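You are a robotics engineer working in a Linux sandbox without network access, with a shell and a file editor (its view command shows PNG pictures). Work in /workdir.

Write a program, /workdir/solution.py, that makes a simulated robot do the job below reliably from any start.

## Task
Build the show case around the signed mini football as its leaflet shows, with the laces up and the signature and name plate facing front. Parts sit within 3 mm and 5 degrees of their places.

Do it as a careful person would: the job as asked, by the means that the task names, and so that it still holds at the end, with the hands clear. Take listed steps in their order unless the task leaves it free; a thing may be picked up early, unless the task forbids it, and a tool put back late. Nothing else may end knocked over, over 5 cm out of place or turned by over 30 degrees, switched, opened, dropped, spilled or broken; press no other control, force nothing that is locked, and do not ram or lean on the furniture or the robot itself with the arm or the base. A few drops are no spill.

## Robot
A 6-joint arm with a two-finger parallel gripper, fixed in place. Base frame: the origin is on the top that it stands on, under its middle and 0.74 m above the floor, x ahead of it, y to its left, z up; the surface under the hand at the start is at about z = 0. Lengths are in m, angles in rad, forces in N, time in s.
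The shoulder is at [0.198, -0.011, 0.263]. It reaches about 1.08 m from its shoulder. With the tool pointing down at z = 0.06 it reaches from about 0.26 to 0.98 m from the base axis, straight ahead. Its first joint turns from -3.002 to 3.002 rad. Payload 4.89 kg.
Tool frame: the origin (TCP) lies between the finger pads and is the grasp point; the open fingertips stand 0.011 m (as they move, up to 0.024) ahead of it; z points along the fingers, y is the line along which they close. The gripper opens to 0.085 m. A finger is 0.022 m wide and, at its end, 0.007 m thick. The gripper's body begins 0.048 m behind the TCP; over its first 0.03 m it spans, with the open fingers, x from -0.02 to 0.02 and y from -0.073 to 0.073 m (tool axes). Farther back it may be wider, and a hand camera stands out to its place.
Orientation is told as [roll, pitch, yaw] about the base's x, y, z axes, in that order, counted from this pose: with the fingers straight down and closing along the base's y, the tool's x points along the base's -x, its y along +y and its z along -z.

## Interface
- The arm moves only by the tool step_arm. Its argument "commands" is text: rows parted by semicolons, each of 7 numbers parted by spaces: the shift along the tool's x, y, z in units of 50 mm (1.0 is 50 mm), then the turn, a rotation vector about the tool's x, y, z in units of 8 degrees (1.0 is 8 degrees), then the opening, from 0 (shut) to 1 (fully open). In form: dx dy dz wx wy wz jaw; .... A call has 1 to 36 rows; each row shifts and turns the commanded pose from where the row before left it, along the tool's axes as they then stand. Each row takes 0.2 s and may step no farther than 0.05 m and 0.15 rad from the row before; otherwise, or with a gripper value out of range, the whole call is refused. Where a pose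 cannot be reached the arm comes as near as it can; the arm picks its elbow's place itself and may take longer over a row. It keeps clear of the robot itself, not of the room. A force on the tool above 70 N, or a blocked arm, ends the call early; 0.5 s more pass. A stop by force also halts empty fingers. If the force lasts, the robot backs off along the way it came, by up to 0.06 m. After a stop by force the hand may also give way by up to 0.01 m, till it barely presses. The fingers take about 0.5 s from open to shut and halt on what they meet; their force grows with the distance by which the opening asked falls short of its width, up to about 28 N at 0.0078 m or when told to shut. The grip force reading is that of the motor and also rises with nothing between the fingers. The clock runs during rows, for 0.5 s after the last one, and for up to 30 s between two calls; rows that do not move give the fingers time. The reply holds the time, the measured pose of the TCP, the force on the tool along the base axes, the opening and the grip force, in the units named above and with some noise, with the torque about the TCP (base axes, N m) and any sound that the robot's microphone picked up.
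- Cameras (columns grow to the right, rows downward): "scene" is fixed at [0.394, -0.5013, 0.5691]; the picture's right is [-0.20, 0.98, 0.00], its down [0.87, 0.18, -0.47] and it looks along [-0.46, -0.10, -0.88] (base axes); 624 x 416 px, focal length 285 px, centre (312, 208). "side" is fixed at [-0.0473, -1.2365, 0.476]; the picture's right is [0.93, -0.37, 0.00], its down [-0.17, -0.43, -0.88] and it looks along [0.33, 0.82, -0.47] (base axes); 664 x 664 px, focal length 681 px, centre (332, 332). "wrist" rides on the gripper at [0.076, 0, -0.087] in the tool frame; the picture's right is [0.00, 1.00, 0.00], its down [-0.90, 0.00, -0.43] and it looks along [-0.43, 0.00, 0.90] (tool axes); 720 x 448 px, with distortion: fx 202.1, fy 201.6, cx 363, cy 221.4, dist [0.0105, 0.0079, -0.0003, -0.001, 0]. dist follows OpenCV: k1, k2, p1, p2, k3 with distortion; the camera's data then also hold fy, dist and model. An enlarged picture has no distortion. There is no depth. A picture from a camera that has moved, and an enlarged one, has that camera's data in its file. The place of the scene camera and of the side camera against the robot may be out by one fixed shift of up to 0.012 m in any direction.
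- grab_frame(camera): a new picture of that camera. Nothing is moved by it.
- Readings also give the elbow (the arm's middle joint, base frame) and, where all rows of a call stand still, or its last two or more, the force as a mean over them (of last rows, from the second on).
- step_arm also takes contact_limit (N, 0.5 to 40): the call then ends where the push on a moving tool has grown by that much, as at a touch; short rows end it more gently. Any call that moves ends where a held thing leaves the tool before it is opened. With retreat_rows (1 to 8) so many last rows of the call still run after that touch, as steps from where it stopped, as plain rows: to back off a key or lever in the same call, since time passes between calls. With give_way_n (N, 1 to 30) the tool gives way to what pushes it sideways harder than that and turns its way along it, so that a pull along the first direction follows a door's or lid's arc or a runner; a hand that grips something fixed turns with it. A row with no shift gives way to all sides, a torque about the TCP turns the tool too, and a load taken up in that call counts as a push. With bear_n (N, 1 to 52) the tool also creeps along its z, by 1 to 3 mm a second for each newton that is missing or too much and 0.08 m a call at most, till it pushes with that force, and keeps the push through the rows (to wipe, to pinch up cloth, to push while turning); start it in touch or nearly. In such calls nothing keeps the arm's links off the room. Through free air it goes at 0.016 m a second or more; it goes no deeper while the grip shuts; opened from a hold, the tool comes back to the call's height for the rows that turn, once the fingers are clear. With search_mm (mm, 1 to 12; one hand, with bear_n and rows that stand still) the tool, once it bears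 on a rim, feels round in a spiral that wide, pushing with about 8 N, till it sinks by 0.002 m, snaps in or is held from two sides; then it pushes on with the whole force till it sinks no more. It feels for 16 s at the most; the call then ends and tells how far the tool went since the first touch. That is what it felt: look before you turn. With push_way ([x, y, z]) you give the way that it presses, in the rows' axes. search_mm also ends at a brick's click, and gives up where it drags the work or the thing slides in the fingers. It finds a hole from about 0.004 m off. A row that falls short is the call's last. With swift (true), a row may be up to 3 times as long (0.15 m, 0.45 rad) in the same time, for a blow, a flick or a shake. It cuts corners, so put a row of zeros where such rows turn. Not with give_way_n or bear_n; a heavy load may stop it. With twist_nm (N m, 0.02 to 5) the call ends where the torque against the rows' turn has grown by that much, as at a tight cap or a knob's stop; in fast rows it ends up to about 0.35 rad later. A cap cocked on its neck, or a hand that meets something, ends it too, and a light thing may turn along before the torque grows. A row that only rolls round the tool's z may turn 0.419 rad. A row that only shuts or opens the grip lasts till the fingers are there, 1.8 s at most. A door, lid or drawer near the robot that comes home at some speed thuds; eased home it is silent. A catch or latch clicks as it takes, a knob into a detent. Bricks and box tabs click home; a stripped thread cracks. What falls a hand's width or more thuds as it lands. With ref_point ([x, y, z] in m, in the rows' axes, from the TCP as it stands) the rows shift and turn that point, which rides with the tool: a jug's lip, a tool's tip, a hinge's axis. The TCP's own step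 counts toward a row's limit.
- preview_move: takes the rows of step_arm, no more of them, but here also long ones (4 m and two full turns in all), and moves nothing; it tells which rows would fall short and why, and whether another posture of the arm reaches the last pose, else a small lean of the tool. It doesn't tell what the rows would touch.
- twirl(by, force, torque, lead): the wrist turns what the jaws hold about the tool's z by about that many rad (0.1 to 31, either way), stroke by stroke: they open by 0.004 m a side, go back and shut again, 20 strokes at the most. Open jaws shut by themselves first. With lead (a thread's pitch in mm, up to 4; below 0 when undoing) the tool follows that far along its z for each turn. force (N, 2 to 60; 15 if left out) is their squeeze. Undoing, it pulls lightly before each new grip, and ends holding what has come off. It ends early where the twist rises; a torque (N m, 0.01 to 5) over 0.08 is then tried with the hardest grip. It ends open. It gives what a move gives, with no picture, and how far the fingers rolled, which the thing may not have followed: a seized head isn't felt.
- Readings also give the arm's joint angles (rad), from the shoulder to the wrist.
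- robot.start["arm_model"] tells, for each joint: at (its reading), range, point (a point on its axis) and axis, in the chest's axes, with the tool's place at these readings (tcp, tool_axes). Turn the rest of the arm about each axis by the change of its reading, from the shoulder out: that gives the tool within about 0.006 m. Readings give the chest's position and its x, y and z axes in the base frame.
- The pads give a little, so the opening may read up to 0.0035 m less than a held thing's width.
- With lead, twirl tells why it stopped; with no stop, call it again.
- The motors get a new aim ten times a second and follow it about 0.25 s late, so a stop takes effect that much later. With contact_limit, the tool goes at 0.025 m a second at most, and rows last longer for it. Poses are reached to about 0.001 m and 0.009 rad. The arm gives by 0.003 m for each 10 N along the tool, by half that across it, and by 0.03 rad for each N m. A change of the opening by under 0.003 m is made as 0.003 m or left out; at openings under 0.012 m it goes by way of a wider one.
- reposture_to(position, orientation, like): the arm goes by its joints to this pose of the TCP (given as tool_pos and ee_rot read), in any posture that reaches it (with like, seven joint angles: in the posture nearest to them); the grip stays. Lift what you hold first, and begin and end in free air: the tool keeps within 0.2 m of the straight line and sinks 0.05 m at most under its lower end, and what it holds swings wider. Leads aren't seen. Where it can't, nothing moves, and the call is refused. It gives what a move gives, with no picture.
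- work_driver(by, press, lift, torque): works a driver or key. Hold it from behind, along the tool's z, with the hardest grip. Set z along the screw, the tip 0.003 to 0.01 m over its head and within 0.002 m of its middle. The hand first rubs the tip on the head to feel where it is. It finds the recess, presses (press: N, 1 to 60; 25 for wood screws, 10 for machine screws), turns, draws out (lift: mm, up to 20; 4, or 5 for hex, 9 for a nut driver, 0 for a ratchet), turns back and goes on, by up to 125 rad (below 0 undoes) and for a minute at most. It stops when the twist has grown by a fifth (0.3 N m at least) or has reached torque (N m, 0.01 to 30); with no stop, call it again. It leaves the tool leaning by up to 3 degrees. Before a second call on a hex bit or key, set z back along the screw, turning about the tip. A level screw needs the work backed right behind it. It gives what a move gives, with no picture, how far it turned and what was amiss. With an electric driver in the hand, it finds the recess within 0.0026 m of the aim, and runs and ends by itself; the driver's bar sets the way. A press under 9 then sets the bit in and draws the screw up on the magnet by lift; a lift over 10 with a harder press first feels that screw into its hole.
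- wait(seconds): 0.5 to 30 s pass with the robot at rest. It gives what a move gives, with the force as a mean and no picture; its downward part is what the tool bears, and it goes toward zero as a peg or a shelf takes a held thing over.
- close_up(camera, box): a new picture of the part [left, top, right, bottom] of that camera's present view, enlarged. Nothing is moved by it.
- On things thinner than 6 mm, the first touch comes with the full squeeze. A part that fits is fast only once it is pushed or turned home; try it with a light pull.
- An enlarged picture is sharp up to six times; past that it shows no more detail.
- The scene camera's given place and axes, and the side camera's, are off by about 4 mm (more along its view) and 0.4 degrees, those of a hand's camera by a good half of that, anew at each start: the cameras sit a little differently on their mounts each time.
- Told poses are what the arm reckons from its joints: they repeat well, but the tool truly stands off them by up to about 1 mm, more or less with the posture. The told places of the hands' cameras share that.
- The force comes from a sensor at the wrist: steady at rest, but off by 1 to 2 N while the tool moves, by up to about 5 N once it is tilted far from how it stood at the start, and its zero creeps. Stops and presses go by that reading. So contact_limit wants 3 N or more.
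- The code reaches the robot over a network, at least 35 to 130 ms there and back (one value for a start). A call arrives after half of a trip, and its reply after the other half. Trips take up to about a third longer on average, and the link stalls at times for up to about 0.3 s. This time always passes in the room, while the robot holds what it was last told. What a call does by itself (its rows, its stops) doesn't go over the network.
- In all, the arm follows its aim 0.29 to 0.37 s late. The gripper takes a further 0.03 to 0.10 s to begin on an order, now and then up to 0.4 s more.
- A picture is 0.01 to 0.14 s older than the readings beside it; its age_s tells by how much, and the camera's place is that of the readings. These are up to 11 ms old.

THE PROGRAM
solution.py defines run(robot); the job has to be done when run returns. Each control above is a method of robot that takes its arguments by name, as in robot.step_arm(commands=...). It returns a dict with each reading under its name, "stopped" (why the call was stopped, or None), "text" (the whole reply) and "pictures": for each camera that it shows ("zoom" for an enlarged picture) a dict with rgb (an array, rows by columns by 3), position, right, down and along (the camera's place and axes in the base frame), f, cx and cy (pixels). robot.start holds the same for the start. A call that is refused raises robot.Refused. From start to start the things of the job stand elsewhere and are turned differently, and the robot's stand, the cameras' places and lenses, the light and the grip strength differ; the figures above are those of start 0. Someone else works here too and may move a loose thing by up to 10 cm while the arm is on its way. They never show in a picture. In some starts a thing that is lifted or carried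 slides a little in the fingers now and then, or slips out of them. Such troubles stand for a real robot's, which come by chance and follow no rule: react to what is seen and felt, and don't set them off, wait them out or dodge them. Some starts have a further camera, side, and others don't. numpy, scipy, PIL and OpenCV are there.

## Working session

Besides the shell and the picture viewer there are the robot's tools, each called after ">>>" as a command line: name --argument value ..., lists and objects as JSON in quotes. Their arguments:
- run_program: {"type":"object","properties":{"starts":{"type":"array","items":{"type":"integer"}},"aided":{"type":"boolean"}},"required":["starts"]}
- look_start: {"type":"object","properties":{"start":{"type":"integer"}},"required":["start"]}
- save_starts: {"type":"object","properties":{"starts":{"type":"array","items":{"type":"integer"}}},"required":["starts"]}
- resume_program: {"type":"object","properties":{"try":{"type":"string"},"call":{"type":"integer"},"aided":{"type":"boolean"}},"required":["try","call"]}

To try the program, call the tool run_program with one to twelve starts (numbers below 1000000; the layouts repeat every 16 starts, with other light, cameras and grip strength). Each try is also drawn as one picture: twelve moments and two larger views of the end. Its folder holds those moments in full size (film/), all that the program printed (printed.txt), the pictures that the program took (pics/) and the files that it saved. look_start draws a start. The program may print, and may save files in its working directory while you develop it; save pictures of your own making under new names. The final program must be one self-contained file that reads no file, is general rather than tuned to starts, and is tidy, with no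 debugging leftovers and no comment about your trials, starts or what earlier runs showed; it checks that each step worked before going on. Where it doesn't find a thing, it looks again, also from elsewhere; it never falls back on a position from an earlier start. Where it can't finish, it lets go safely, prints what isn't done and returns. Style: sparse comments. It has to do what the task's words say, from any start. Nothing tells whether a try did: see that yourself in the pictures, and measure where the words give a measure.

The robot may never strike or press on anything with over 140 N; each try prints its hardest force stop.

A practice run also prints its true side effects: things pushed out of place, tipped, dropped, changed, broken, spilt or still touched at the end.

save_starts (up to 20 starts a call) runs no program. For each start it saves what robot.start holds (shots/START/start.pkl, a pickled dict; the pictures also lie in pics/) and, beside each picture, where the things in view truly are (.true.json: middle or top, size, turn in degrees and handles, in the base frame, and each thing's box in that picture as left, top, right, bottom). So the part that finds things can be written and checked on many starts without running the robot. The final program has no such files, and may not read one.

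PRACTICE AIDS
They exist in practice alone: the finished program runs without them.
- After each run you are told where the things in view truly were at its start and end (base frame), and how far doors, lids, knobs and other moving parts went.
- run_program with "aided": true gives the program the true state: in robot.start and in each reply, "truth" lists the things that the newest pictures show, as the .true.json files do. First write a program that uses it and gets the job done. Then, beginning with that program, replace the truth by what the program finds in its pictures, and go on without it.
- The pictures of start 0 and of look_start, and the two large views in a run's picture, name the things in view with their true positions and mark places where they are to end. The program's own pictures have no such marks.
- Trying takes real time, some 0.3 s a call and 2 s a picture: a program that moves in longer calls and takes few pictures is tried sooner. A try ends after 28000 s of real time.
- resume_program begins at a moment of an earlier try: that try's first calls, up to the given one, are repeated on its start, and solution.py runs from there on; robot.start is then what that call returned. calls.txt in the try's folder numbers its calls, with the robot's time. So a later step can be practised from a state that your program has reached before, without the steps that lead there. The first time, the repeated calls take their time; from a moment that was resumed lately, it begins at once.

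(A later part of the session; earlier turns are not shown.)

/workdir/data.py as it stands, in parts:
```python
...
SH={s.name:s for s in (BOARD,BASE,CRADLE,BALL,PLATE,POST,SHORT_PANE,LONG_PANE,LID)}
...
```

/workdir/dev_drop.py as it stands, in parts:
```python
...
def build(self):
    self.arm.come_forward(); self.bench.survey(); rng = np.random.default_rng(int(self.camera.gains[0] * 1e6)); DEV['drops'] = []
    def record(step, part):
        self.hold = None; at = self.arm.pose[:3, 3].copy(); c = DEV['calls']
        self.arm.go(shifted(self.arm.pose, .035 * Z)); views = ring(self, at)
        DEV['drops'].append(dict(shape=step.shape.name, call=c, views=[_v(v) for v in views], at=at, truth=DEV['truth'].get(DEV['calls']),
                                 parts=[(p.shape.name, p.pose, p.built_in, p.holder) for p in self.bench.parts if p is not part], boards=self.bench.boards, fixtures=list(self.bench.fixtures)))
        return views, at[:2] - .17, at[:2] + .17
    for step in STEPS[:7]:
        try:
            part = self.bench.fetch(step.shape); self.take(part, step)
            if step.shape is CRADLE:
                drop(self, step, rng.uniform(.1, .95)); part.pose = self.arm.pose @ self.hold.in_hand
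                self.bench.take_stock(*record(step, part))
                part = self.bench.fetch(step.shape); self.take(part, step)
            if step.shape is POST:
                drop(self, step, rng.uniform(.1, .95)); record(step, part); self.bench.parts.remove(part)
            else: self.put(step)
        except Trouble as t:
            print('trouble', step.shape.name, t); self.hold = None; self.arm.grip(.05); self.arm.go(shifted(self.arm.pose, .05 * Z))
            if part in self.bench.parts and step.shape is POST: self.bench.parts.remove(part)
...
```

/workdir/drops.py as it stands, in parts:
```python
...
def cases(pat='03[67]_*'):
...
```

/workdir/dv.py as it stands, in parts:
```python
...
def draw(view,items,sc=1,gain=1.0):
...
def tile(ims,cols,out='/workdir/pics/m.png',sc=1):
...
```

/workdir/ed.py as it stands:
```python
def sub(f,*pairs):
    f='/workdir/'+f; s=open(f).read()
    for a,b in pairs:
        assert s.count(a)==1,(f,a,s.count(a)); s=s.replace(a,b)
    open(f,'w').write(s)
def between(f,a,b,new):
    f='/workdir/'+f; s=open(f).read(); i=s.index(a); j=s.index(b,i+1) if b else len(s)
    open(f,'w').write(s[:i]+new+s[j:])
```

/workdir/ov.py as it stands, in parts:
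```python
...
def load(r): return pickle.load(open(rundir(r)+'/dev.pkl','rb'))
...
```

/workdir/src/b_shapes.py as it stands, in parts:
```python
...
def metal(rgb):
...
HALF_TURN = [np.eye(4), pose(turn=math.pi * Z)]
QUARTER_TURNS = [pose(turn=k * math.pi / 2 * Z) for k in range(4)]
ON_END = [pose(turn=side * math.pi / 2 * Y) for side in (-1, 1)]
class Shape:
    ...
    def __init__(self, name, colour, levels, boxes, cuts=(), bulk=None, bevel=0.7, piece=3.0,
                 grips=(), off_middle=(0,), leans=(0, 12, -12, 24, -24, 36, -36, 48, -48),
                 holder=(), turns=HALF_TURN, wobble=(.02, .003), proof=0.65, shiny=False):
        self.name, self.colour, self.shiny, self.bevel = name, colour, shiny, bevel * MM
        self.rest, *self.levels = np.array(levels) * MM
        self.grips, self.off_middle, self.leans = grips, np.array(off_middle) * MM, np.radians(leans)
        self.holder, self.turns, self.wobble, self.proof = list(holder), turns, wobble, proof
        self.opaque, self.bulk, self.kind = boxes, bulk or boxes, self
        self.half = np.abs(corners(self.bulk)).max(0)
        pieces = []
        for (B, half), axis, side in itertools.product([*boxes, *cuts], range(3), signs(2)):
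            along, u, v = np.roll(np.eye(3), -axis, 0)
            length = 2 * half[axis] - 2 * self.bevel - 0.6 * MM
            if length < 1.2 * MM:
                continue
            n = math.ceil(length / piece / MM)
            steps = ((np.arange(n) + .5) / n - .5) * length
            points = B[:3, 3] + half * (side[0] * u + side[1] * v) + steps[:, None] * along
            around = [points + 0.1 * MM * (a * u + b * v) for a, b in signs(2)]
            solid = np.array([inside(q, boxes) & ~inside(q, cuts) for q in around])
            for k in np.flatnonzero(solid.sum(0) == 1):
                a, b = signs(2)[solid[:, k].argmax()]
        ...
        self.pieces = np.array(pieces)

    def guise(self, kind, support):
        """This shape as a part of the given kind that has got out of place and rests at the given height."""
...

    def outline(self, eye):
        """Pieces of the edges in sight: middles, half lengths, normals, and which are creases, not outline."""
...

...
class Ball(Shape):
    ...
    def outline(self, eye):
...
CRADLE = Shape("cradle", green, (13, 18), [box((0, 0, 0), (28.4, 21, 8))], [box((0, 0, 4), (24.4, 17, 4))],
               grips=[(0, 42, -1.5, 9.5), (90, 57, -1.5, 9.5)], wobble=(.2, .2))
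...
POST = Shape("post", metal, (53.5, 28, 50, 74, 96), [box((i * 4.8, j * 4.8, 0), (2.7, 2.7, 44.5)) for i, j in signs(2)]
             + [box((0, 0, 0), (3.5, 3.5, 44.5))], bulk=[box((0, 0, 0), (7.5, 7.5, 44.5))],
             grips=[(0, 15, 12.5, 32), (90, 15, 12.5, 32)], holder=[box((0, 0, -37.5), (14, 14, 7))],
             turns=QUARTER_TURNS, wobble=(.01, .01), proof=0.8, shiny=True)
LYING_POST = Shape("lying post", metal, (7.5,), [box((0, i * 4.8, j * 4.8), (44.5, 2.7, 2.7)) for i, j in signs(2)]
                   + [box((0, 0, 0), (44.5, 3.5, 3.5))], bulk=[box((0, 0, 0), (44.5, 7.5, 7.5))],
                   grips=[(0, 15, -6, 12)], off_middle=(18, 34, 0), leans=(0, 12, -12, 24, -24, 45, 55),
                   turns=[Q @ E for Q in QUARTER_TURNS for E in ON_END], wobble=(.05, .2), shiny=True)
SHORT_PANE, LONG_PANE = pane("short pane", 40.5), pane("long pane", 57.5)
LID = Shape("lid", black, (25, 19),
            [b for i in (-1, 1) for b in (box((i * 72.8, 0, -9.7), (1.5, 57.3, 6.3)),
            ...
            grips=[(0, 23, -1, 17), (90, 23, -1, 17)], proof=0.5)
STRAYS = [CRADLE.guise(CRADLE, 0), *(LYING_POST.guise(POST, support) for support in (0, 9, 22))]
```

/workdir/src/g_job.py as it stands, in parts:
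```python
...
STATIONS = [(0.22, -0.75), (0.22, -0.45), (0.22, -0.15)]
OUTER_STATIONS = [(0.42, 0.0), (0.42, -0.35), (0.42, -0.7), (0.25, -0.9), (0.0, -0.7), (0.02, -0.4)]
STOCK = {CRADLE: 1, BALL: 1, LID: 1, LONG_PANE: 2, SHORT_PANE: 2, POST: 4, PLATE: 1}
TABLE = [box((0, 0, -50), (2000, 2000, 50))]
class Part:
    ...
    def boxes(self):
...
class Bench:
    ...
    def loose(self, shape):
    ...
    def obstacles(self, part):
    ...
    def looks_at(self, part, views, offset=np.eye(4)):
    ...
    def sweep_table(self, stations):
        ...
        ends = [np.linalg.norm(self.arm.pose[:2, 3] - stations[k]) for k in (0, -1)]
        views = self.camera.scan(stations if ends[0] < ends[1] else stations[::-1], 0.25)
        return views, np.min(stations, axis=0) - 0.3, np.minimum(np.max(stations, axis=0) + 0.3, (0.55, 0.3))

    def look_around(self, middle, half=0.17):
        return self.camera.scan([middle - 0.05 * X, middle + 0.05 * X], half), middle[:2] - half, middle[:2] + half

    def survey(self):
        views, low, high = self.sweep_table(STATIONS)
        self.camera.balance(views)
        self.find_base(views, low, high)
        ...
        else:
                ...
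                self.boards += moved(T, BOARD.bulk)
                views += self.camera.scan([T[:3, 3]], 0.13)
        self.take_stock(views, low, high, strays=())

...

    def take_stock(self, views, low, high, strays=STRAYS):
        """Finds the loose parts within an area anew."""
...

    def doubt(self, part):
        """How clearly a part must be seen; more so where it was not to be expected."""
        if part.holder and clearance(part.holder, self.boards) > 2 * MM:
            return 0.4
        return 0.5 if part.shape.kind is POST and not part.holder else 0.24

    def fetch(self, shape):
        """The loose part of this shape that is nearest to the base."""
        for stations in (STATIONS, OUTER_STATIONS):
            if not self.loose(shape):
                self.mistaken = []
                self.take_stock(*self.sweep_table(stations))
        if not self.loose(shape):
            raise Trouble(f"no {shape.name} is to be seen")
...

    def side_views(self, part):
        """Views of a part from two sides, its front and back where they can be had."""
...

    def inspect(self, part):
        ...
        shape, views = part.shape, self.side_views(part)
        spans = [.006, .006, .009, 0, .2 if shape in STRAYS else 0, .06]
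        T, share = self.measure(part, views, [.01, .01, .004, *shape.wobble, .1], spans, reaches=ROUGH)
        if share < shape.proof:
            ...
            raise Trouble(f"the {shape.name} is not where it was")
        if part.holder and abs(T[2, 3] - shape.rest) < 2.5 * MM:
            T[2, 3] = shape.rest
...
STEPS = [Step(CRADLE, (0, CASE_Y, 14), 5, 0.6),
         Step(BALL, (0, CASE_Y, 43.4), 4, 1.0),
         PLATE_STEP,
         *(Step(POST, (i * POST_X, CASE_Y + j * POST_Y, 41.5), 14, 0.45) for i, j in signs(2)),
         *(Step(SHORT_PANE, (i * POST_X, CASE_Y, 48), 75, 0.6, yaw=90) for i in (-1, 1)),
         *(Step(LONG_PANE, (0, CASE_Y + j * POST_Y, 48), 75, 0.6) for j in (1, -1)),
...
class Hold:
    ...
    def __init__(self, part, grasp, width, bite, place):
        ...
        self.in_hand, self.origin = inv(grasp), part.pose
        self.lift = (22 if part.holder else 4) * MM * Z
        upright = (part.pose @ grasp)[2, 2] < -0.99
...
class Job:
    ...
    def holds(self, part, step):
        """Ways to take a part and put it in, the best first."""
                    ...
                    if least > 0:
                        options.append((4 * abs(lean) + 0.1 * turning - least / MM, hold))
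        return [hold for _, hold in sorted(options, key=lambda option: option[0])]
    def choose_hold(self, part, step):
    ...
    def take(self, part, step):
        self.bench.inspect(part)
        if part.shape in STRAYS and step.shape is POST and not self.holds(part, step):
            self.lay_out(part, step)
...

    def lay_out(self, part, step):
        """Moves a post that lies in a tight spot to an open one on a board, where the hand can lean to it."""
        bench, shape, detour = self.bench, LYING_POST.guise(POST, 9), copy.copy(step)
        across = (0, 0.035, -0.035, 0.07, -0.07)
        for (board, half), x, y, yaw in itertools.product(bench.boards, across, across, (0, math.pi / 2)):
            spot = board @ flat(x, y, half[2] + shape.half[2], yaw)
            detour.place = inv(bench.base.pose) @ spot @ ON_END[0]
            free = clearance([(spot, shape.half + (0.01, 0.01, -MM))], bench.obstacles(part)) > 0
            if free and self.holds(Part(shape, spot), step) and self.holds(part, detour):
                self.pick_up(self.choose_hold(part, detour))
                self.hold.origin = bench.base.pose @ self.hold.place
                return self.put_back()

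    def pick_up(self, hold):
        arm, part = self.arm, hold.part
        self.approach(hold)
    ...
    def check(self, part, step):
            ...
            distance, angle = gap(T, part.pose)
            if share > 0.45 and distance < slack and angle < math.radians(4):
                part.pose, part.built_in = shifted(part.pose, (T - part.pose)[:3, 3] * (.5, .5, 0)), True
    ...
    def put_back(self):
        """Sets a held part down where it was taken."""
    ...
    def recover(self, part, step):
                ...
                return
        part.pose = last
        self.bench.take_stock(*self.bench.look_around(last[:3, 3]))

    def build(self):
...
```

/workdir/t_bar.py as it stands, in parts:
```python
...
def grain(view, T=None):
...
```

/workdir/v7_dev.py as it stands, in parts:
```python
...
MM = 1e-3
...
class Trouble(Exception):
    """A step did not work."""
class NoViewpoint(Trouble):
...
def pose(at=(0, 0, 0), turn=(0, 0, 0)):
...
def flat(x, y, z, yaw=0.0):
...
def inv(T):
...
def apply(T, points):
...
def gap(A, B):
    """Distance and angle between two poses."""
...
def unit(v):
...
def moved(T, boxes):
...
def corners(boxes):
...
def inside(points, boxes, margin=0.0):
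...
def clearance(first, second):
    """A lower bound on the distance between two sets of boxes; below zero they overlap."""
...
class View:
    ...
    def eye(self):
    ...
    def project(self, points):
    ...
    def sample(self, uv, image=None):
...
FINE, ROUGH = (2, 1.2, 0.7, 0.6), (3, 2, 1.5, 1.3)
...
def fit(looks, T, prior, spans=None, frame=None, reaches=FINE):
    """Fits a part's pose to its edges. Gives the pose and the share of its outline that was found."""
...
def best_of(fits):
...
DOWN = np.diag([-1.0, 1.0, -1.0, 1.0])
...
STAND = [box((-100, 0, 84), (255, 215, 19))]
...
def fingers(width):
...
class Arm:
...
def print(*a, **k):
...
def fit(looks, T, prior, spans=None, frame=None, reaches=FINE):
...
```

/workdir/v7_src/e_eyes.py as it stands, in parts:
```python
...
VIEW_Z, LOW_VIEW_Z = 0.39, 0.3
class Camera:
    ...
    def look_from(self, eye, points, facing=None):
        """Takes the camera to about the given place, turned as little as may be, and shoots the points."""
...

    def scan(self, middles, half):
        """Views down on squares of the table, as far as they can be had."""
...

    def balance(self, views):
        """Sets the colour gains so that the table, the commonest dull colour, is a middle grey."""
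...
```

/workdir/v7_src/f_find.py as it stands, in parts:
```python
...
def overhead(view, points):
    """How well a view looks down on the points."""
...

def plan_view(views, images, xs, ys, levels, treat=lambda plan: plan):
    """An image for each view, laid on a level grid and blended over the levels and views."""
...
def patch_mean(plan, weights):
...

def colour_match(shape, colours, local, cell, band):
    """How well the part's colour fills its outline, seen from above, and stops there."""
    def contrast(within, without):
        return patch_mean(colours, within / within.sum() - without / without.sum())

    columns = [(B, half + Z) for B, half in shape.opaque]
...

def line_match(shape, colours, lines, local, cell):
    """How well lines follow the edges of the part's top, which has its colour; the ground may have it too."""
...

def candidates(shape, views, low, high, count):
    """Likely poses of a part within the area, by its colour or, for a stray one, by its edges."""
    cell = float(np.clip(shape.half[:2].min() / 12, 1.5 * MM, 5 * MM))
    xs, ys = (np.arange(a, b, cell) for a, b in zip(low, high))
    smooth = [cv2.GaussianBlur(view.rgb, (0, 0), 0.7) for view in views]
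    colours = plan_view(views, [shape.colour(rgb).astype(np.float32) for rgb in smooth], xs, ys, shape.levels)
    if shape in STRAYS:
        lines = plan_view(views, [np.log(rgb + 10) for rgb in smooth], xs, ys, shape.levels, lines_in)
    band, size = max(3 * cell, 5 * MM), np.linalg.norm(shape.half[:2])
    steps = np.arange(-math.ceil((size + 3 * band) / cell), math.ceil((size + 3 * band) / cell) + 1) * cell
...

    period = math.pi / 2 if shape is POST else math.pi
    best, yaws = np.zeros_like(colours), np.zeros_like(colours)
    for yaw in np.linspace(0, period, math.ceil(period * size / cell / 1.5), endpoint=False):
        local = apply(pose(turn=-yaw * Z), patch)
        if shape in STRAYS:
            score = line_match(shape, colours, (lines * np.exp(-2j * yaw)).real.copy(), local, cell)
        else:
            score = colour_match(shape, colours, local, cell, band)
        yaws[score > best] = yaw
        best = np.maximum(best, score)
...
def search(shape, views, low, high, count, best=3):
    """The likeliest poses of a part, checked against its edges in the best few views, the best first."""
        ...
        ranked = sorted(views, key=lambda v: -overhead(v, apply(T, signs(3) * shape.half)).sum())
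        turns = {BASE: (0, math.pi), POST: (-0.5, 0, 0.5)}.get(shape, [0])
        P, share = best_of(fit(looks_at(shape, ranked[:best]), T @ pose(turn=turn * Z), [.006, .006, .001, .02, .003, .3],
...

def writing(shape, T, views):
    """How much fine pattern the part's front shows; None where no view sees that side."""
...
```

```bash
cd /workdir && cat > /tmp/e1.py <<'E'
import sys; sys.path.insert(0,'/workdir')
from ed import *
# shapes
between('src/b_shapes.py','    def guise(','    def outline(','''    def guise(self, **changes):
        """This shape as it is met out of its place."""
        other = copy.copy(self)
        vars(other).update(changes)
        return other

''')
sub('src/b_shapes.py',
 ('holder=(), turns=HALF_TURN, wobble=(.02, .003), proof=0.65, shiny=False):','holder=(), turns=HALF_TURN, wobble=(.02, .003), proof=0.65, shiny=False, kind=None):'),
 ('self.opaque, self.bulk, self.kind = boxes, bulk or boxes, self','self.opaque, self.bulk, self.kind = boxes, bulk or boxes, kind or self'),
 ('''                   grips=[(0, 15, -6, 12)], off_middle=(18, 34, 0), leans=(0, 12, -12, 24, -24, 45, 55),
                   turns=[Q @ E for Q in QUARTER_TURNS for E in ON_END], wobble=(.05, .2), shiny=True)
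''','''                   grips=[(0, 15, -6, 12)], off_middle=(18, 34, 0), leans=(0, 12, -12, 24, -24, 45, 55),
                   turns=[Q @ E for Q in QUARTER_TURNS for E in ON_END], wobble=(.1, .2), proof=0.6, shiny=True, kind=POST)
LEANING_POST = POST.guise(holder=[], wobble=(.2, .2), proof=0.6)
'''),
 ('STRAYS = [CRADLE.guise(CRADLE, 0), *(LYING_POST.guise(POST, support) for support in (0, 9, 22))]',
  'CRADLE_ON_BASE = CRADLE.guise(rest=30 * MM, levels=[36 * MM])'))
# finding
between('src/f_find.py','def plan_view(','def colour_match(','''def plan_view(views, colour, xs, ys, levels):
    """How much of a colour the views show on a level grid, blended over the levels and views."""
    total, weights = 0.0, 1e-9
    for view in views:
        image = colour(cv2.GaussianBlur(view.rgb, (0, 0), 0.7)).astype(np.float32)
        for level in levels:
            points = np.stack(np.meshgrid(xs, ys, [level]), -1).reshape(-1, 3)
            weight = overhead(view, points).reshape(len(ys), -1)
            total = total + weight * view.sample(view.project(points).reshape(len(ys), -1, 2), image)
            weights = weights + weight
    return total / weights


''')
sub('src/f_find.py',
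 ('''        return patch_mean(colours, within / within.sum() - without / without.sum())
''','''        weights = within / within.sum() - without / without.sum()
        return cv2.filter2D(colours, -1, weights.reshape(math.isqrt(len(weights)), -1))
'''),
 ('''"""Likely poses of a part within the area, by its colour or, for a stray one, by its edges."""''','''"""Likely poses of a part within the area, by its colour."""'''),
 ('''    smooth = [cv2.GaussianBlur(view.rgb, (0, 0), 0.7) for view in views]
    colours = plan_view(views, [shape.colour(rgb).astype(np.float32) for rgb in smooth], xs, ys, shape.levels)
    if shape in STRAYS:
        lines = plan_view(views, [np.log(rgb + 10) for rgb in smooth], xs, ys, shape.levels, lines_in)
''','''    colours = plan_view(views, shape.colour, xs, ys, shape.levels)
'''),
 ('''        local = apply(pose(turn=-yaw * Z), patch)
        if shape in STRAYS:
            score = line_match(shape, colours, (lines * np.exp(-2j * yaw)).real.copy(), local, cell)
        else:
            score = colour_match(shape, colours, local, cell, band)
''','''        score = colour_match(shape, colours, apply(pose(turn=-yaw * Z), patch), cell, band)
'''))
between('src/f_find.py','def line_match(','def candidates(','')
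sub('src/f_find.py',('def writing(','''def grain(view):
    """The lines on metal at each pixel, as pairs that turn twice as far as the lines do."""
    rgb = cv2.GaussianBlur(view.rgb, (0, 0), 0.7)
    shade = np.log(rgb + 10)
    square = ((cv2.Sobel(shade, -1, 1, 0) + 1j * cv2.Sobel(shade, -1, 0, 1)) ** 2).sum(-1)
    square /= np.abs(square) + 0.8
    layers = np.dstack([square.real, square.imag, metal(rgb)]).astype(np.float32)
    layers = cv2.GaussianBlur(layers, (0, 0), 3 * MM * view.f / view.eye[2])
    return layers[..., :2] * layers[..., 2:]


def bars(views, low, high, taken, count):
    """Likely poses of fallen posts: places outside the taken boxes where all views show lines of a post's length."""
    grains = [grain(view) for view in views]

    def lines(points):
        return np.array([view.sample(view.project(points), image) @ (1, 1j) for view, image in zip(views, grains)])

    columns = np.stack(np.meshgrid(*(np.arange(a, b, 4 * MM) for a, b in zip((*low, 8 * MM), (*high, 0.095)))), -1)
    seen = lines(columns.reshape(-1, *columns.shape[2:])).reshape(len(views), -1)
    strongest = np.argsort(-np.prod(np.abs(seen) + 0.02, axis=0))[:30000]
    strongest = strongest[~inside(columns.reshape(-1, 3)[strongest], taken, 3 * MM)]
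    middles, across = columns.reshape(-1, 3)[strongest], np.sqrt(seen[:, strongest] + 1e-9)
    normals = [unit(np.cross(np.c_[-a.imag, a.real] @ view.frame[:3, :2].T, middles - view.eye)) * np.abs(a)[:, None]
               for view, a in zip(views, across)]
    axes = np.linalg.eigh(np.einsum("vni,vnj->nij", normals, normals))[1][..., 0]

    steps = np.arange(-60, 61, 6) * MM
    weights = (np.abs(steps) < 0.043) / 15 - (np.abs(steps) > 0.05) / 8
    ways = np.array([unit(view.project(middles + MM * axes) - view.project(middles)) @ (1, 1j) for view in views])
    along = np.maximum(-(lines(middles[:, None] + steps[:, None] * axes[:, None]) * ways[..., None].conj() ** 2).real, 0)
    scores = np.prod(np.maximum(along @ weights, 0) + 0.02, axis=0) ** (1 / len(views))
    scores *= middles[:, 2] - LYING_POST.half[0] * np.abs(axes[:, 2]) > -4 * MM
    for _ in range(count):
        k = scores.argmax()
        if scores[k] > 0.2:
            yield scores[k], flat(*middles[k], math.atan2(axes[k, 1], axes[k, 0])) @ pose(turn=-math.asin(axes[k, 2]) * Y)
        scores = scores * ((np.linalg.norm(middles - middles[k], axis=1) > 0.015) | (np.abs(axes @ axes[k]) < 0.95))


def writing('''))
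# bench
between('src/g_job.py','    def take_stock(','    def side_views(','''    def missing(self, kind):
        return STOCK[kind] - sum(p.shape.kind is kind for p in self.parts)

    def occupied(self):
        return [b for p in self.parts for b in p.holder + p.boxes()]

    def take_stock(self, views, low, high, fallen=True):
        """Finds the missing parts within an area."""
        for kind in filter(self.missing, STOCK):
            shapes = (kind, CRADLE_ON_BASE) if kind is CRADLE and fallen else (kind,)
            found = [(quality, Part(shape, T)) for shape in shapes
                     for quality, T in search(shape, views, low, high, 3 * self.missing(kind) + 4)]
            if kind is POST and fallen and len(views) > 1:
                found += self.fallen_posts(views, low, high)
            found = [(quality * 0.7 ** sum(p.shape is part.shape and gap(p.pose, part.pose)[0] < 0.01 for p in self.mistaken), part)
                     for quality, part in found]
            for quality, part in sorted(found, key=lambda item: -item[0]):
                overlap = (4 if part.shape in (LYING_POST, LEANING_POST) else 1.5) * MM
                if self.missing(kind) and quality > self.doubt(part) and clearance(part.boxes(), self.occupied()) > -overlap:
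                    self.parts.append(part)

    def fallen_posts(self, views, low, high):
        for score, T in bars(views, low, high, self.occupied(), 8):
            looks = self.looks_at(Part(LYING_POST, T), views)
            T, _ = fit(looks, T, [.01, .006, .012, .05, .15, .1], [.012, .004, .012, 0, .06, .03], reaches=ROUGH[:2])
            T, share = best_of(fit(looks, T @ pose(turn=roll * X), [.005, .003, .005, .3, .1, .1],
                                   [.004, .002, .003, 0, 0, 0], reaches=ROUGH[1:]) for roll in (0, 0.5, -0.5))
            if abs(T[2, 0]) > 0.6:
                yield score * share, Part(LEANING_POST, max((T @ E for E in ON_END), key=lambda P: P[2, 2]))
            else:
                yield score * share, Part(LYING_POST, T)

    def doubt(self, part):
        """How clearly a part must be seen; more so where it was not to be expected."""
        return 0.4 if part.holder and clearance(part.holder, self.boards) > 2 * MM else 0.24

    def fetch(self, kind):
        """The loose part of this kind that is nearest to the base; any that is missing is looked for first."""
        places = [self.base.pose[:2, 3], *(board[:2, 3] for board, _ in self.boards)]
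        for middle in places + ([] if self.loose(kind) else STATIONS + OUTER_STATIONS):
            if self.missing(kind):
                with contextlib.suppress(NoViewpoint):
                    self.take_stock(*self.look_around(middle))
        if not self.loose(kind):
            raise Trouble(f"no {kind.name} is to be seen")
        return min(self.loose(kind), key=lambda p: (bool(p.holder), gap(p.pose, self.base.pose)[0]))

''')
sub('src/g_job.py',
 ('''    def look_around(self, middle, half=0.17):
        return self.camera.scan([middle - 0.05 * X, middle + 0.05 * X], half), middle[:2] - half, middle[:2] + half
''','''    def look_around(self, middle, half=0.17):
        """Views of a square of the table from three sides, and its corners."""
        middle = np.array(middle[:2])
        eyes = [middle + (0.1 * math.cos(angle), 0.1 * math.sin(angle)) for angle in np.radians((20, 140, 260))]
        return self.camera.scan([(eye, middle) for eye in eyes], half), middle - half, middle + half
'''),
 ('''        views = self.camera.scan(stations if ends[0] < ends[1] else stations[::-1], 0.25)
''','''        views = self.camera.scan([(at, at) for at in (stations if ends[0] < ends[1] else stations[::-1])], 0.25)
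'''),
 ('self.camera.scan([T[:3, 3]], 0.13)','self.camera.scan([(T[:2, 3], T[:2, 3])], 0.13)'),
 ('self.take_stock(views, low, high, strays=())','self.take_stock(views, low, high, fallen=False)'),
 ('''        spans = [.006, .006, .009, 0, .2 if shape in STRAYS else 0, .06]
''','''        spans = [.006, .006, .009, 0, .06 if shape is LYING_POST else 0, .06]
'''),
 ('if part.holder and abs(T[2, 3] - shape.rest) < 2.5 * MM:','if part.holder and T[2, 3] < shape.rest + 2.5 * MM:'),
 ('self.lift = (22 if part.holder else 4) * MM * Z','self.lift = (22 if part.shape.kind.holder else 4) * MM * Z'),
 ('if part.shape in STRAYS and step.shape is POST and not self.holds(part, step):','if part.shape is LYING_POST and not self.holds(part, step):'),
 ('bench, shape, detour = self.bench, LYING_POST.guise(POST, 9), copy.copy(step)','bench, shape, detour = self.bench, LYING_POST, copy.copy(step)'),
 ('if share > 0.45 and distance < slack','if share > step.shape.proof and distance < slack'),
 ('''        part.pose = last
        self.bench.take_stock(*self.bench.look_around(last[:3, 3]))
''','''        self.bench.parts.remove(part)
        self.bench.take_stock(*self.bench.look_around(last[:2, 3]))
'''))
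between('src/e_eyes.py','    def scan(','    def balance(','''    def scan(self, sights, half):
        """Views, each from above a place and of a square of the table, as far as they can be had."""
        views, grid = [], np.array(list(itertools.product((-half, 0, half), (-half, 0, half), (0, 0.06))))
        for place, middle in sights:
            with contextlib.suppress(NoViewpoint):
                views.append(self.look_from(np.r_[place, max(VIEW_Z, 1.9 * half)], np.r_[middle, 0] + grid))
        if not views:
            raise NoViewpoint("no place to look from")
        return views

''')
E
python3 /tmp/e1.py && grep -n "STRAYS" src/*.py; cat > t_rec.py <<'E'
from drops import *
import time, types
SH['lying post']=LYING_POST
def mkjob(r,d):
    job=Job.__new__(Job); arm=Arm.__new__(Arm); arm.pose=flat(.3,-.5,.3)@DOWN; arm.width=.03; arm.jaw=.3
    job.arm=arm; cam=types.SimpleNamespace(arm=arm); job.camera=cam; b=job.bench=Bench(cam); job.hold=None
    for n,T,built,holder in d['parts']:
        p=Part(SH[n],T); p.built_in=built; p.holder=holder; b.parts.append(p)
        if n=='base': b.base=p
    b.boards=d['boards']; b.fixtures=d['fixtures']
    return job
if __name__=='__main__':
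  for r,d,t in cases(*sys.argv[1:]):
    V=[r.view(v) for v in d['views']]; t0=time.time(); job=mkjob(r,d); b=job.bench; n=len(b.parts)
    low,high=d['at'][:2]-.17,d['at'][:2]+.17
    if d['shape']=='post':
        F=sorted(b.fallen_posts(V,low,high),key=lambda x:-x[0])
        posts=[u['centre'] for v in d['views'] for u in r.D['truth'].get(v['id'],[]) if 'post' in u['name']]
        ok=lambda p: clearance(p.boxes(),b.occupied())>-4*MM
        tq=[round(float(q),2) for q,p in F if np.linalg.norm(p.pose[:3,3]-t['centre'])<.008 and ok(p)][:1]
        fq=[(round(float(q),2),round(1e3*min(np.linalg.norm(p.pose[:3,3]-c) for c in posts))) for q,p in F if min(np.linalg.norm(p.pose[:3,3]-c) for c in posts)>.008 and ok(p)][:2]
    else: tq=fq=''
    b.take_stock(V,low,high)
    new=[(p.shape.name+('*' if p.shape.kind is not p.shape else ''),np.round((p.pose[:3,3]-t['centre'])*1e3).astype(int).tolist()) for p in b.parts[n:]]
    print(r.name[9:],d['shape'],np.round(np.array(t['centre'])*1e3).astype(int),t.get('tilt'),tq,'false',fq,new,'%.0fs'%(time.time()-t0))
E
python3 t_rec.py
```

```text
47 cradle [ 209 -387   21] 90  false  [] 1s
47 post [ 332 -566   25] 102 [0.57] false [(0.33, 19), (0.24, 16)] [('lying post*', [-1, -1, 0])] 22s
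47 post [ 207 -622   52] 25 [] false [(0.35, 16), (0.34, 15)] [('lying post*', [124, 55, -26]), ('lying post*', [122, 55, -11])] 27s
47 post [ 301 -696   25] 99 [0.45] false [(0.37, 15)] [('lying post*', [30, 130, 0]), ('lying post*', [-1, 0, -1]), ('lying post*', [36, 126, 13])] 24s
47 post [ 215 -669   17] 90 [0.61] false [(0.45, 15), (0.39, 10)] [('lying post*', [0, -1, 0]), ('lying post*', [116, 103, 10]), ('lying post*', [4, 6, 13]), ('lying post*', [6, 1, 33])] 21s
48 cradle [ 234 -334   17] 0  false  [('cradle', [0, 0, -4])] 1s
48 post [ 225 -785   54] 0 [0.28] false [(0.25, 244), (0.25, 242)] [('post', [-1, 0, -1])] 22s
48 post [ 260 -451   53] 0 [] false [(0.3, 101), (0.27, 63)] [('lying post*', [23, -81, -56]), ('post*', [147, 64, 10])] 22s
48 post [ 225 -847   54] 0 [0.29] false [(0.25, 12), (0.18, 184)] [('post', [-1, 0, -1]), ('post', [-1, 62, -1])] 24s
48 post [ 278 -607   30] 89 [0.45] false [(0.28, 12), (0.26, 16)] [('lying post*', [-1, 0, 0]), ('lying post*', [5, 3, 15])] 22s
49 cradle [ 190 -304   17] 0  false  [('cradle', [-1, 1, -4])] 1s
52 cradle [ 202 -554   30] 0  false  [('cradle*', [1, 0, 0])] 2s
52 post [ 241 -428    8] 90 [0.49] false [(0.33, 95), (0.28, 15)] [('cradle*', [-42, -134, 22]), ('lying post*', [1, 0, 0]), ('lying post*', [71, -61, -12]), ('lying post*', [1, 1, 15])] 22s
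52 post [ 180 -516   39] 99 [0.35] false [(0.42, 11), (0.32, 27)] [('cradle*', [19, -46, -9]), ('lying post*', [62, 88, -32]), ('lying post*', [4, 1, 11])] 23s
52 post [ 293 -766   17] 90 [0.37] false [(0.17, 153)] [('lying post*', [-1, -1, 0])] 19s
54 cradle [ 115 -286    8] 0  false  [('cradle', [0, 0, 5])] 15s
54 post [ 325 -685   54] 0 [] false [(0.3, 245), (0.26, 245)] [('post', [0, -1, -1]), ('post', [-101, -1, -1])] 20s
54 post [ 374 -337    8] 90 [0.44] false [(0.32, 131), (0.3, 77)] [('lying post*', [0, -2, -2]), ('lying post*', [-67, -112, -13])] 19s
54 post [ 198 -522   17] 90 [0.44] false [(0.34, 75), (0.32, 130)] [('lying post*', [0, -2, -1]), ('lying post*', [120, 138, -24]), ('lying post*', [4, 6, 18])] 21s
55 cradle [ 209 -455   30] 0  false  [('cradle*', [0, 0, 0])] 1s
55 post [ 213 -580   54] 0 [0.25] false [(0.23, 110), (0.18, 96)] [('cradle*', [-3, 125, -24]), ('short pane', [95, -5, -8]), ('post', [1, -1, -1])] 26s
55 post [ 214 -417   67] 0 [0.25] false [(0.24, 158), (0.2, 156)] [('cradle*', [-5, -39, -37]), ('post*', [2, -2, 0])] 24s
55 post [ 312 -496   30] 89 [0.57] false [(0.3, 24)] [('cradle*', [-103, 41, 0]), ('short pane', [-4, -87, 16]), ('lying post*', [1, 0, 0])] 21s
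56 cradle [ 142 -493    8] 0  false  [('cradle', [0, 0, 5])] 1s
56 post [ 325 -785   54] 0 [0.36] false [(0.27, 118), (0.22, 150)] [('post', [0, 1, -1])] 21s
56 post [ 225 -785   54] 0 [0.31] false [(0.25, 40)] [('post', [0, 0, -1]), ('post', [100, 0, -1])] 21s
56 post [ 361 -515   30] 90 [0.58] false [(0.31, 13), (0.3, 16)] [('lying post*', [0, 0, 0]), ('lying post*', [6, -5, 15])] 22s
56 post [ 237 -812   54] 0 [] false [(0.26, 10), (0.17, 97)] [('post', [0, 0, -1]), ('post', [88, 27, -1]), ('post', [-13, 27, -1])] 21s
58 cradle [ 181 -452   30] 0  false  [('cradle*', [1, 1, 0])] 1s
58 post [ 223 -592   17] 90 [0.56] false [(0.4, 15), (0.37, 14)] [('short pane', [84, -40, 29]), ('lying post*', [1, 1, -1])] 20s
58 post [ 325 -735   54] 0 [] false [(0.46, 23), (0.42, 11)] [('short pane', [-18, 104, -8]), ('lying post*', [-101, 145, -37]), ('lying post*', [-65, -108, -40])] 21s
58 post [ 277 -553   26] 77 [0.54] false [(0.39, 20)] [('short pane', [30, -79, 20]), ('lying post*', [2, 1, 1]), ('lying post*', [-53, -38, -9]), ('lying post*', [-48, -36, 10])] 20s
```

```bash
cd /workdir && cat > /tmp/e2.py <<'E'
import sys; sys.path.insert(0,'/workdir')
from ed import *
sub('src/b_shapes.py',
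 ('CRADLE_ON_BASE = CRADLE.guise(rest=30 * MM, levels=[36 * MM])','''ON_BASE = {CRADLE: CRADLE.guise(rest=30 * MM, levels=[36 * MM]),
           POST: LEANING_POST.guise(rest=66.5 * MM, levels=np.array(POST.levels) + 13 * MM)}'''))
sub('src/g_job.py',
 ('shapes = (kind, CRADLE_ON_BASE) if kind is CRADLE and fallen else (kind,)','shapes = (kind, ON_BASE[kind]) if kind in ON_BASE and fallen else (kind,)'),
 ('''                overlap = (4 if part.shape in (LYING_POST, LEANING_POST) else 1.5) * MM
                if self.missing(kind) and quality > self.doubt(part) and clearance(part.boxes(), self.occupied()) > -overlap:
''','''                if self.missing(kind) and quality > self.doubt(part) and self.may_be(part):
'''),
 ('''        return 0.4 if part.holder and clearance(part.holder, self.boards) > 2 * MM else 0.24
''','''        if part.holder and clearance(part.holder, self.boards) > 2 * MM:
            return 0.4
        return 0.3 if part.shape.kind is POST and not part.holder else 0.24

    def may_be(self, part):
        """Whether a part would be clear of the others and, if it has fallen, rest on something."""
        if part.shape is part.shape.kind:
            return clearance(part.boxes(), self.occupied()) > -1.5 * MM
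        solid = self.occupied() + self.boards + TABLE
        return clearance(part.boxes(), solid) > -4 * MM and clearance(part.boxes(), solid + self.fixtures) < 3 * MM
'''))
sub('src/f_find.py',('period = math.pi / 2 if shape is POST else math.pi','period = math.pi / 2 if shape.kind is POST else math.pi'),
 ('.get(shape, [0])','.get(shape.kind, [0])'))
E
python3 /tmp/e2.py; cat > t_rec.py <<'E'
from drops import *
import time, types
SH['lying post']=LYING_POST
def mkjob(r,d):
    job=Job.__new__(Job); arm=Arm.__new__(Arm); arm.pose=flat(.3,-.5,.3)@DOWN; arm.width=.03; arm.jaw=.3
    job.arm=arm; cam=types.SimpleNamespace(arm=arm); job.camera=cam; b=job.bench=Bench(cam); job.hold=None
    for n,T,built,holder in d['parts']:
        p=Part(SH[n],T); p.built_in=built; p.holder=holder; b.parts.append(p)
        if n=='base': b.base=p
    b.boards=d['boards']; b.fixtures=d['fixtures']
    return job
if __name__=='__main__':
  out=[]
  for r,d,t in cases(*sys.argv[1:]):
    if d['shape']!='post': continue
    V=[r.view(v) for v in d['views']]; t0=time.time(); job=mkjob(r,d); b=job.bench; n=len(b.parts)
    low,high=d['at'][:2]-.17,d['at'][:2]+.17
    F=list(b.fallen_posts(V,low,high))+[(q,Part(s,T)) for s in (POST,ON_BASE[POST]) for q,T in search(s,V,low,high,7)]
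    F=sorted([(q,p) for q,p in F if b.may_be(p) and q>.2],key=lambda x:-x[0])
    posts=[u['centre'] for v in d['views'] for u in r.D['truth'].get(v['id'],[]) if 'post' in u['name']]
    code={POST:'P',LYING_POST:'L',LEANING_POST:'N',ON_BASE[POST]:'B'}
    err=lambda p: round(1e3*min(np.linalg.norm(p.pose[:3,3]-c) for c in posts))
    print(r.name[9:],np.round(np.array(t['centre'])*1e3).astype(int),t.get('tilt'),' '.join(f"{'!' if np.linalg.norm(p.pose[:3,3]-t['centre'])<.008 else ''}{code[p.shape]}{q:.2f}/{err(p)}" for q,p in F[:6]),'%.0fs'%(time.time()-t0))
    g=[p for q,p in F if np.linalg.norm(p.pose[:3,3]-t['centre'])<.008]
    if g: out.append((r.name,d['call'],code[g[0].shape],g[0].pose))
  pickle.dump(out,open('/workdir/found.pkl','wb'))
E
python3 t_rec.py
```

```text
47 [ 332 -566   25] 102 !L0.57/1 !L0.55/1 !L0.41/1 !L0.35/1 13s
47 [ 207 -622   52] 25 L0.50/1 L0.42/2 13s
47 [ 301 -696   25] 99 L0.60/1 L0.50/1 L0.46/1 !L0.45/1 14s
47 [ 215 -669   17] 90 !L0.61/1 L0.51/2 L0.51/2 !L0.44/7 L0.39/10 11s
48 [ 225 -785   54] 0 !P0.53/1 B0.45/13 !N0.28/1 L0.25/244 L0.25/242 L0.22/242 13s
48 [ 260 -451   53] 0 B0.26/14 L0.23/106 L0.21/59 12s
48 [ 225 -847   54] 0 !P0.35/1 P0.33/1 !N0.29/1 B0.28/13 B0.27/13 14s
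48 [ 278 -607   30] 89 !L0.45/1 !L0.43/1 !L0.38/1 !L0.35/1 L0.28/12 L0.26/16 12s
52 [ 241 -428    8] 90 !L0.49/1 !L0.29/5 B0.21/183 11s
52 [ 180 -516   39] 99 L0.49/2 L0.36/7 !L0.35/2 13s
52 [ 293 -766   17] 90 !L0.37/1 !L0.35/1 11s
54 [ 325 -685   54] 0 !P0.43/1 P0.41/1 B0.34/13 L0.21/120 15s
54 [ 374 -337    8] 90 !L0.44/3 !L0.40/3 14s
54 [ 198 -522   17] 90 !L0.44/2 !L0.44/2 !L0.40/2 !L0.39/2 14s
55 [ 213 -580   54] 0 !P0.38/1 !N0.25/3 17s
55 [ 214 -417   67] 0 !B0.38/1 !N0.25/3 14s
55 [ 312 -496   30] 89 !L0.57/1 !L0.55/1 !L0.50/1 !L0.47/1 B0.43/1 !L0.41/1 13s
56 [ 325 -785   54] 0 !P0.38/1 !N0.36/1 B0.28/13 L0.27/118 15s
56 [ 225 -785   54] 0 !P0.51/1 P0.49/1 B0.42/13 B0.36/13 N0.34/1 !N0.31/1 15s
56 [ 361 -515   30] 90 !L0.58/0 !L0.56/0 !L0.52/0 L0.29/19 15s
56 [ 237 -812   54] 0 !P0.42/1 P0.42/1 P0.39/1 B0.33/13 B0.31/13 N0.26/10 14s
58 [ 223 -592   17] 90 !L0.56/2 !L0.54/2 14s
58 [ 325 -735   54] 0 L0.60/2 L0.55/2 L0.51/2 L0.49/2 L0.47/2 !P0.42/2 15s
58 [ 277 -553   26] 77 !L0.54/3 L0.54/2 L0.52/2 L0.49/2 !L0.48/2 !L0.41/4 13s
```

```bash
cd /workdir && python3 - <<'E'
from ed import *
sub('src/g_job.py',('''        solid = self.occupied() + self.boards + TABLE
        return clearance(part.boxes(), solid) > -4 * MM and clearance(part.boxes(), solid + self.fixtures) < 3 * MM
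''','''        return -4 * MM < clearance(part.boxes(), self.occupied() + self.boards + TABLE) < 3 * MM
'''))
E
cat > t_grip.py <<'E'
from t_rec import *
found={(n,c):(k,T) for n,c,k,T in pickle.load(open('/workdir/found.pkl','rb'))}
def lying():
  for r,d,t in cases():
    if (r.name,d['call']) in found and found[r.name,d['call']][0]=='L':
        job=mkjob(r,d); part=Part(LYING_POST,found[r.name,d['call']][1]); job.bench.parts.append(part); yield r,d,t,job,part
if __name__=='__main__':
  for r,d,t,job,part in lying():
    t0=time.time(); b=job.bench
    direct=[len(job.holds(part,s)) for s in STEPS[3:7]]
    detour=copy.copy(STEPS[3]); detour.place=inv(b.base.pose)@flat(.1,-.5,.2)@ON_END[0]
    H=job.holds(part,detour)
    others=b.obstacles(part)+TABLE+STAND
    rooms=[round(1e3*clearance(moved(part.pose@h.grasp,fingers(.027)),others),1) for h in H[:1]]
    print(r.name[9:],np.round(np.array(t['centre'])*1e3).astype(int),t['yaw'],t.get('tilt'),np.round(np.degrees(Rotation.from_matrix(part.pose[:3,:3]).as_euler('xyz'))),'direct',direct,'any',len(H),rooms,'%.0fs'%(time.time()-t0))
E
python3 t_grip.py
```

```text
47 [ 332 -566   25] 81.0 102 [ -1. -11.  81.] direct [19, 20, 24, 24] any 22 [np.float64(4.9)] 2s
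47 [ 301 -696   25] 90.0 99 [  7.   9. 137.] direct [4, 4, 4, 4] any 2 [np.float64(4.0)] 1s
47 [ 215 -669   17] -170.0 90 [ -2.  -0. 100.] direct [0, 0, 0, 0] any 0 [] 1s
48 [ 278 -607   30] -143.0 89 [ -2.   2. 127.] direct [0, 0, 0, 0] any 6 [np.float64(1.0)] 1s
52 [ 241 -428    8] -94.0 90 [-1. -1. -0.] direct [0, 0, 0, 0] any 0 [] 1s
52 [ 180 -516   39] -180.0 99 [ 38. -10. -95.] direct [6, 6, 6, 6] any 8 [np.float64(1.5)] 1s
52 [ 293 -766   17] -80.0 90 [-8. -1. 10.] direct [0, 0, 0, 0] any 0 [] 1s
54 [ 374 -337    8] 77.0 90 [  1.   1. 167.] direct [8, 16, 12, 15] any 22 [np.float64(0.2)] 1s
54 [ 198 -522   17] -135.0 90 [  1.   1. 135.] direct [0, 0, 0, 0] any 4 [np.float64(1.2)] 1s
55 [ 312 -496   30] -96.0 89 [-2.  1. 79.] direct [0, 0, 0, 0] any 2 [np.float64(0.5)] 1s
56 [ 361 -515   30] 4.0 90 [-4.  0. 94.] direct [12, 12, 15, 16] any 16 [np.float64(0.7)] 2s
58 [ 223 -592   17] 78.0 90 [-2. -0. 87.] direct [0, 0, 0, 0] any 0 [] 1s
58 [ 277 -553   26] 174.0 77 [-13. -14.  84.] direct [0, 0, 0, 0] any 2 [np.float64(0.9)] 1s
```

```bash
cd /workdir && cat > t_grip2.py <<'E'
from t_grip import *
ims=[]
for r,d,t,job,part in lying():
    b=job.bench
    detour=copy.copy(STEPS[3]); detour.place=inv(b.base.pose)@flat(.1,-.5,.2)@ON_END[0]
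    if job.holds(part,STEPS[3]): continue
    v=r.view(d['views'][0]); im=draw(v,[(LYING_POST,part.pose)]); c=v.project(part.pose[:3,3]).astype(int); s=int(.1*v.f/.37)
    im=cv2.copyMakeBorder(im,s,s,s,s,cv2.BORDER_CONSTANT)[c[1]:c[1]+2*s,c[0]:c[0]+2*s]; im=cv2.resize(im,(380,380),interpolation=cv2.INTER_CUBIC)
    cv2.putText(im,f"{r.name[9:]} {len(job.holds(part,detour))} z{part.pose[2,3]*1e3:.1f}/{t['centre'][2]*1e3:.0f}",(4,20),0,.6,(255,255,255),2); ims.append(im)
tile(ims,4)
E
python3 t_grip2.py
```

```text
(no output)
```

View /workdir/pics/m.png

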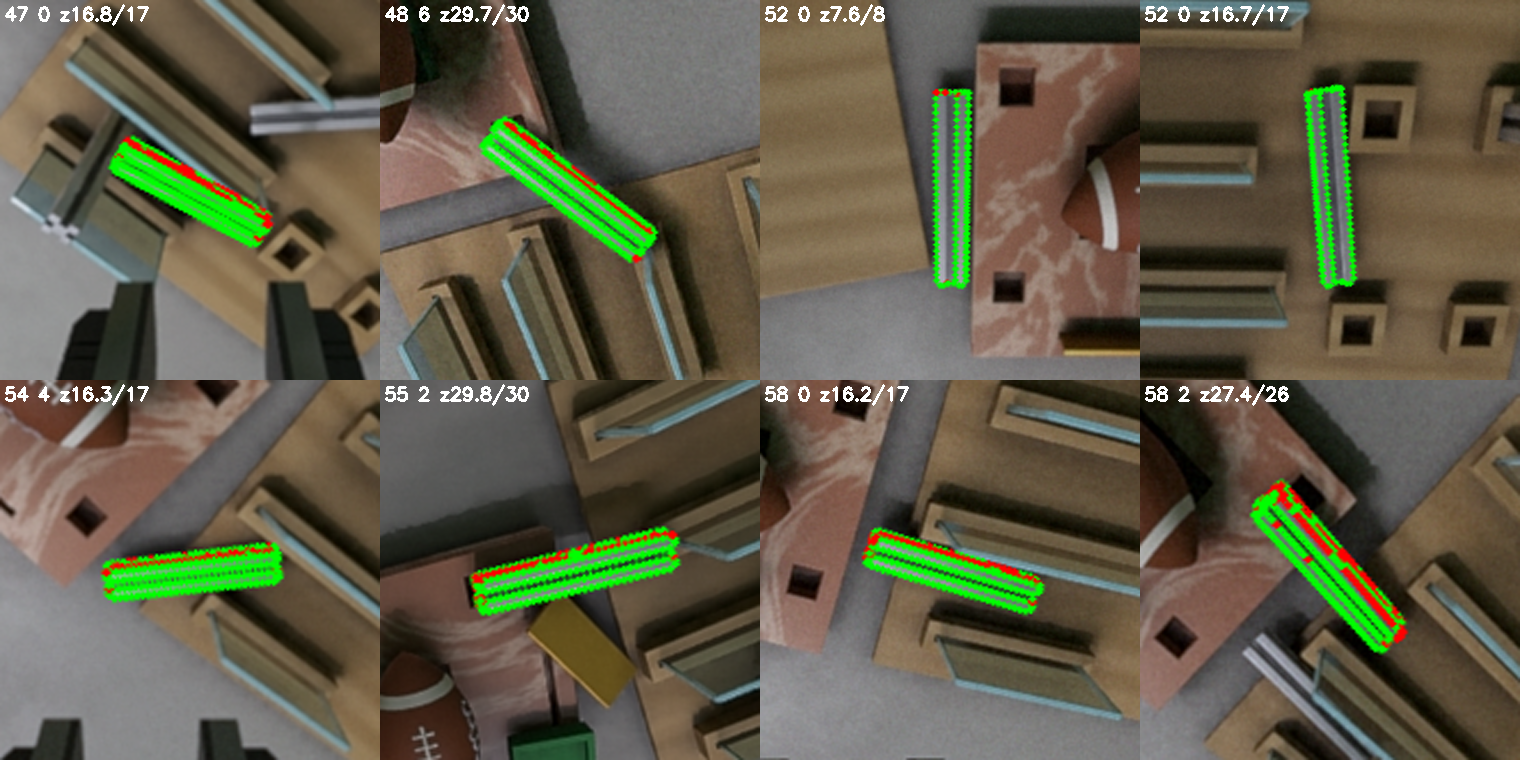

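```bash
cd /workdir && cat > /tmp/e3.py <<'E'
import sys; sys.path.insert(0,'/workdir')
from ed import *
sub('src/b_shapes.py',
 ('grips=[(0, 15, -6, 12)], off_middle=(18, 34, 0), leans=(0, 12, -12, 24, -24, 45, 55),','grips=[(0, 15, -5.5, 12), (0, 15, 0, 7)], off_middle=range(3, 50, 8), leans=(0, 15, -15, 30, -30, 42, 54),'))
sub('src/g_job.py',
 ('options.append((4 * abs(lean) + 0.1 * turning - least / MM, hold))','options.append((4 * abs(lean) + 0.1 * turning + 30 * off - 0.6 * bite - least / MM, hold))'))
between('src/g_job.py','    def lay_out(','    def pick_up(','''    def lay_out(self, part, step):
        """Moves a post that lies in a tight spot to an open one on a board, where the hand can lean to it."""
        bench, detour, others = self.bench, copy.copy(step), self.bench.obstacles(part)
        across, size = np.linspace(-0.07, 0.07, 5), LYING_POST.half
        spots = [board @ flat(x, y, half[2] + size[2], yaw)
                 for (board, half), x, y, yaw in itertools.product(bench.boards, across, across, (0, math.pi / 2))]
        spots.sort(key=lambda spot: -clearance([(spot, size)], others[len(bench.boards):]))
        for spot in spots[:8]:
            detour.place = inv(bench.base.pose) @ spot @ ON_END[0]
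            if self.can_take(Part(LYING_POST, spot), step, part) and self.can_take(part, detour):
                self.pick_up(self.choose_hold(part, detour))
                self.hold.origin = bench.base.pose @ self.hold.place
                return self.put_back()

''')
E
python3 /tmp/e3.py; python3 t_grip.py
```

```text
47 [ 332 -566   25] 81.0 102 [ -1. -11.  81.] direct [83, 93, 116, 106] any 92 [np.float64(4.0)] 8s
47 [ 301 -696   25] 90.0 99 [  7.   9. 137.] direct [24, 22, 24, 24] any 12 [np.float64(3.4)] 5s
47 [ 215 -669   17] -170.0 90 [ -2.  -0. 100.] direct [8, 8, 10, 9] any 6 [np.float64(0.4)] 4s
48 [ 278 -607   30] -143.0 89 [ -2.   2. 127.] direct [2, 6, 2, 6] any 42 [np.float64(5.7)] 5s
52 [ 241 -428    8] -94.0 90 [-1. -1. -0.] direct [0, 0, 0, 0] any 0 [] 4s
52 [ 180 -516   39] -180.0 99 [ 38. -10. -95.] direct [86, 92, 74, 74] any 134 [np.float64(3.3)] 8s
52 [ 293 -766   17] -80.0 90 [-8. -1. 10.] direct [0, 0, 0, 0] any 2 [np.float64(1.5)] 5s
54 [ 374 -337    8] 77.0 90 [  1.   1. 167.] direct [51, 119, 70, 94] any 258 [np.float64(5.8)] 10s
54 [ 198 -522   17] -135.0 90 [  1.   1. 135.] direct [3, 8, 3, 6] any 18 [np.float64(1.7)] 5s
55 [ 312 -496   30] -96.0 89 [-2.  1. 79.] direct [0, 0, 0, 0] any 16 [np.float64(1.0)] 5s
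56 [ 361 -515   30] 4.0 90 [-4.  0. 94.] direct [67, 68, 82, 86] any 98 [np.float64(1.2)] 7s
58 [ 223 -592   17] 78.0 90 [-2. -0. 87.] direct [0, 0, 0, 0] any 0 [] 3s
58 [ 277 -553   26] 174.0 77 [-13. -14.  84.] direct [2, 10, 0, 0] any 28 [np.float64(2.0)] 4s
```

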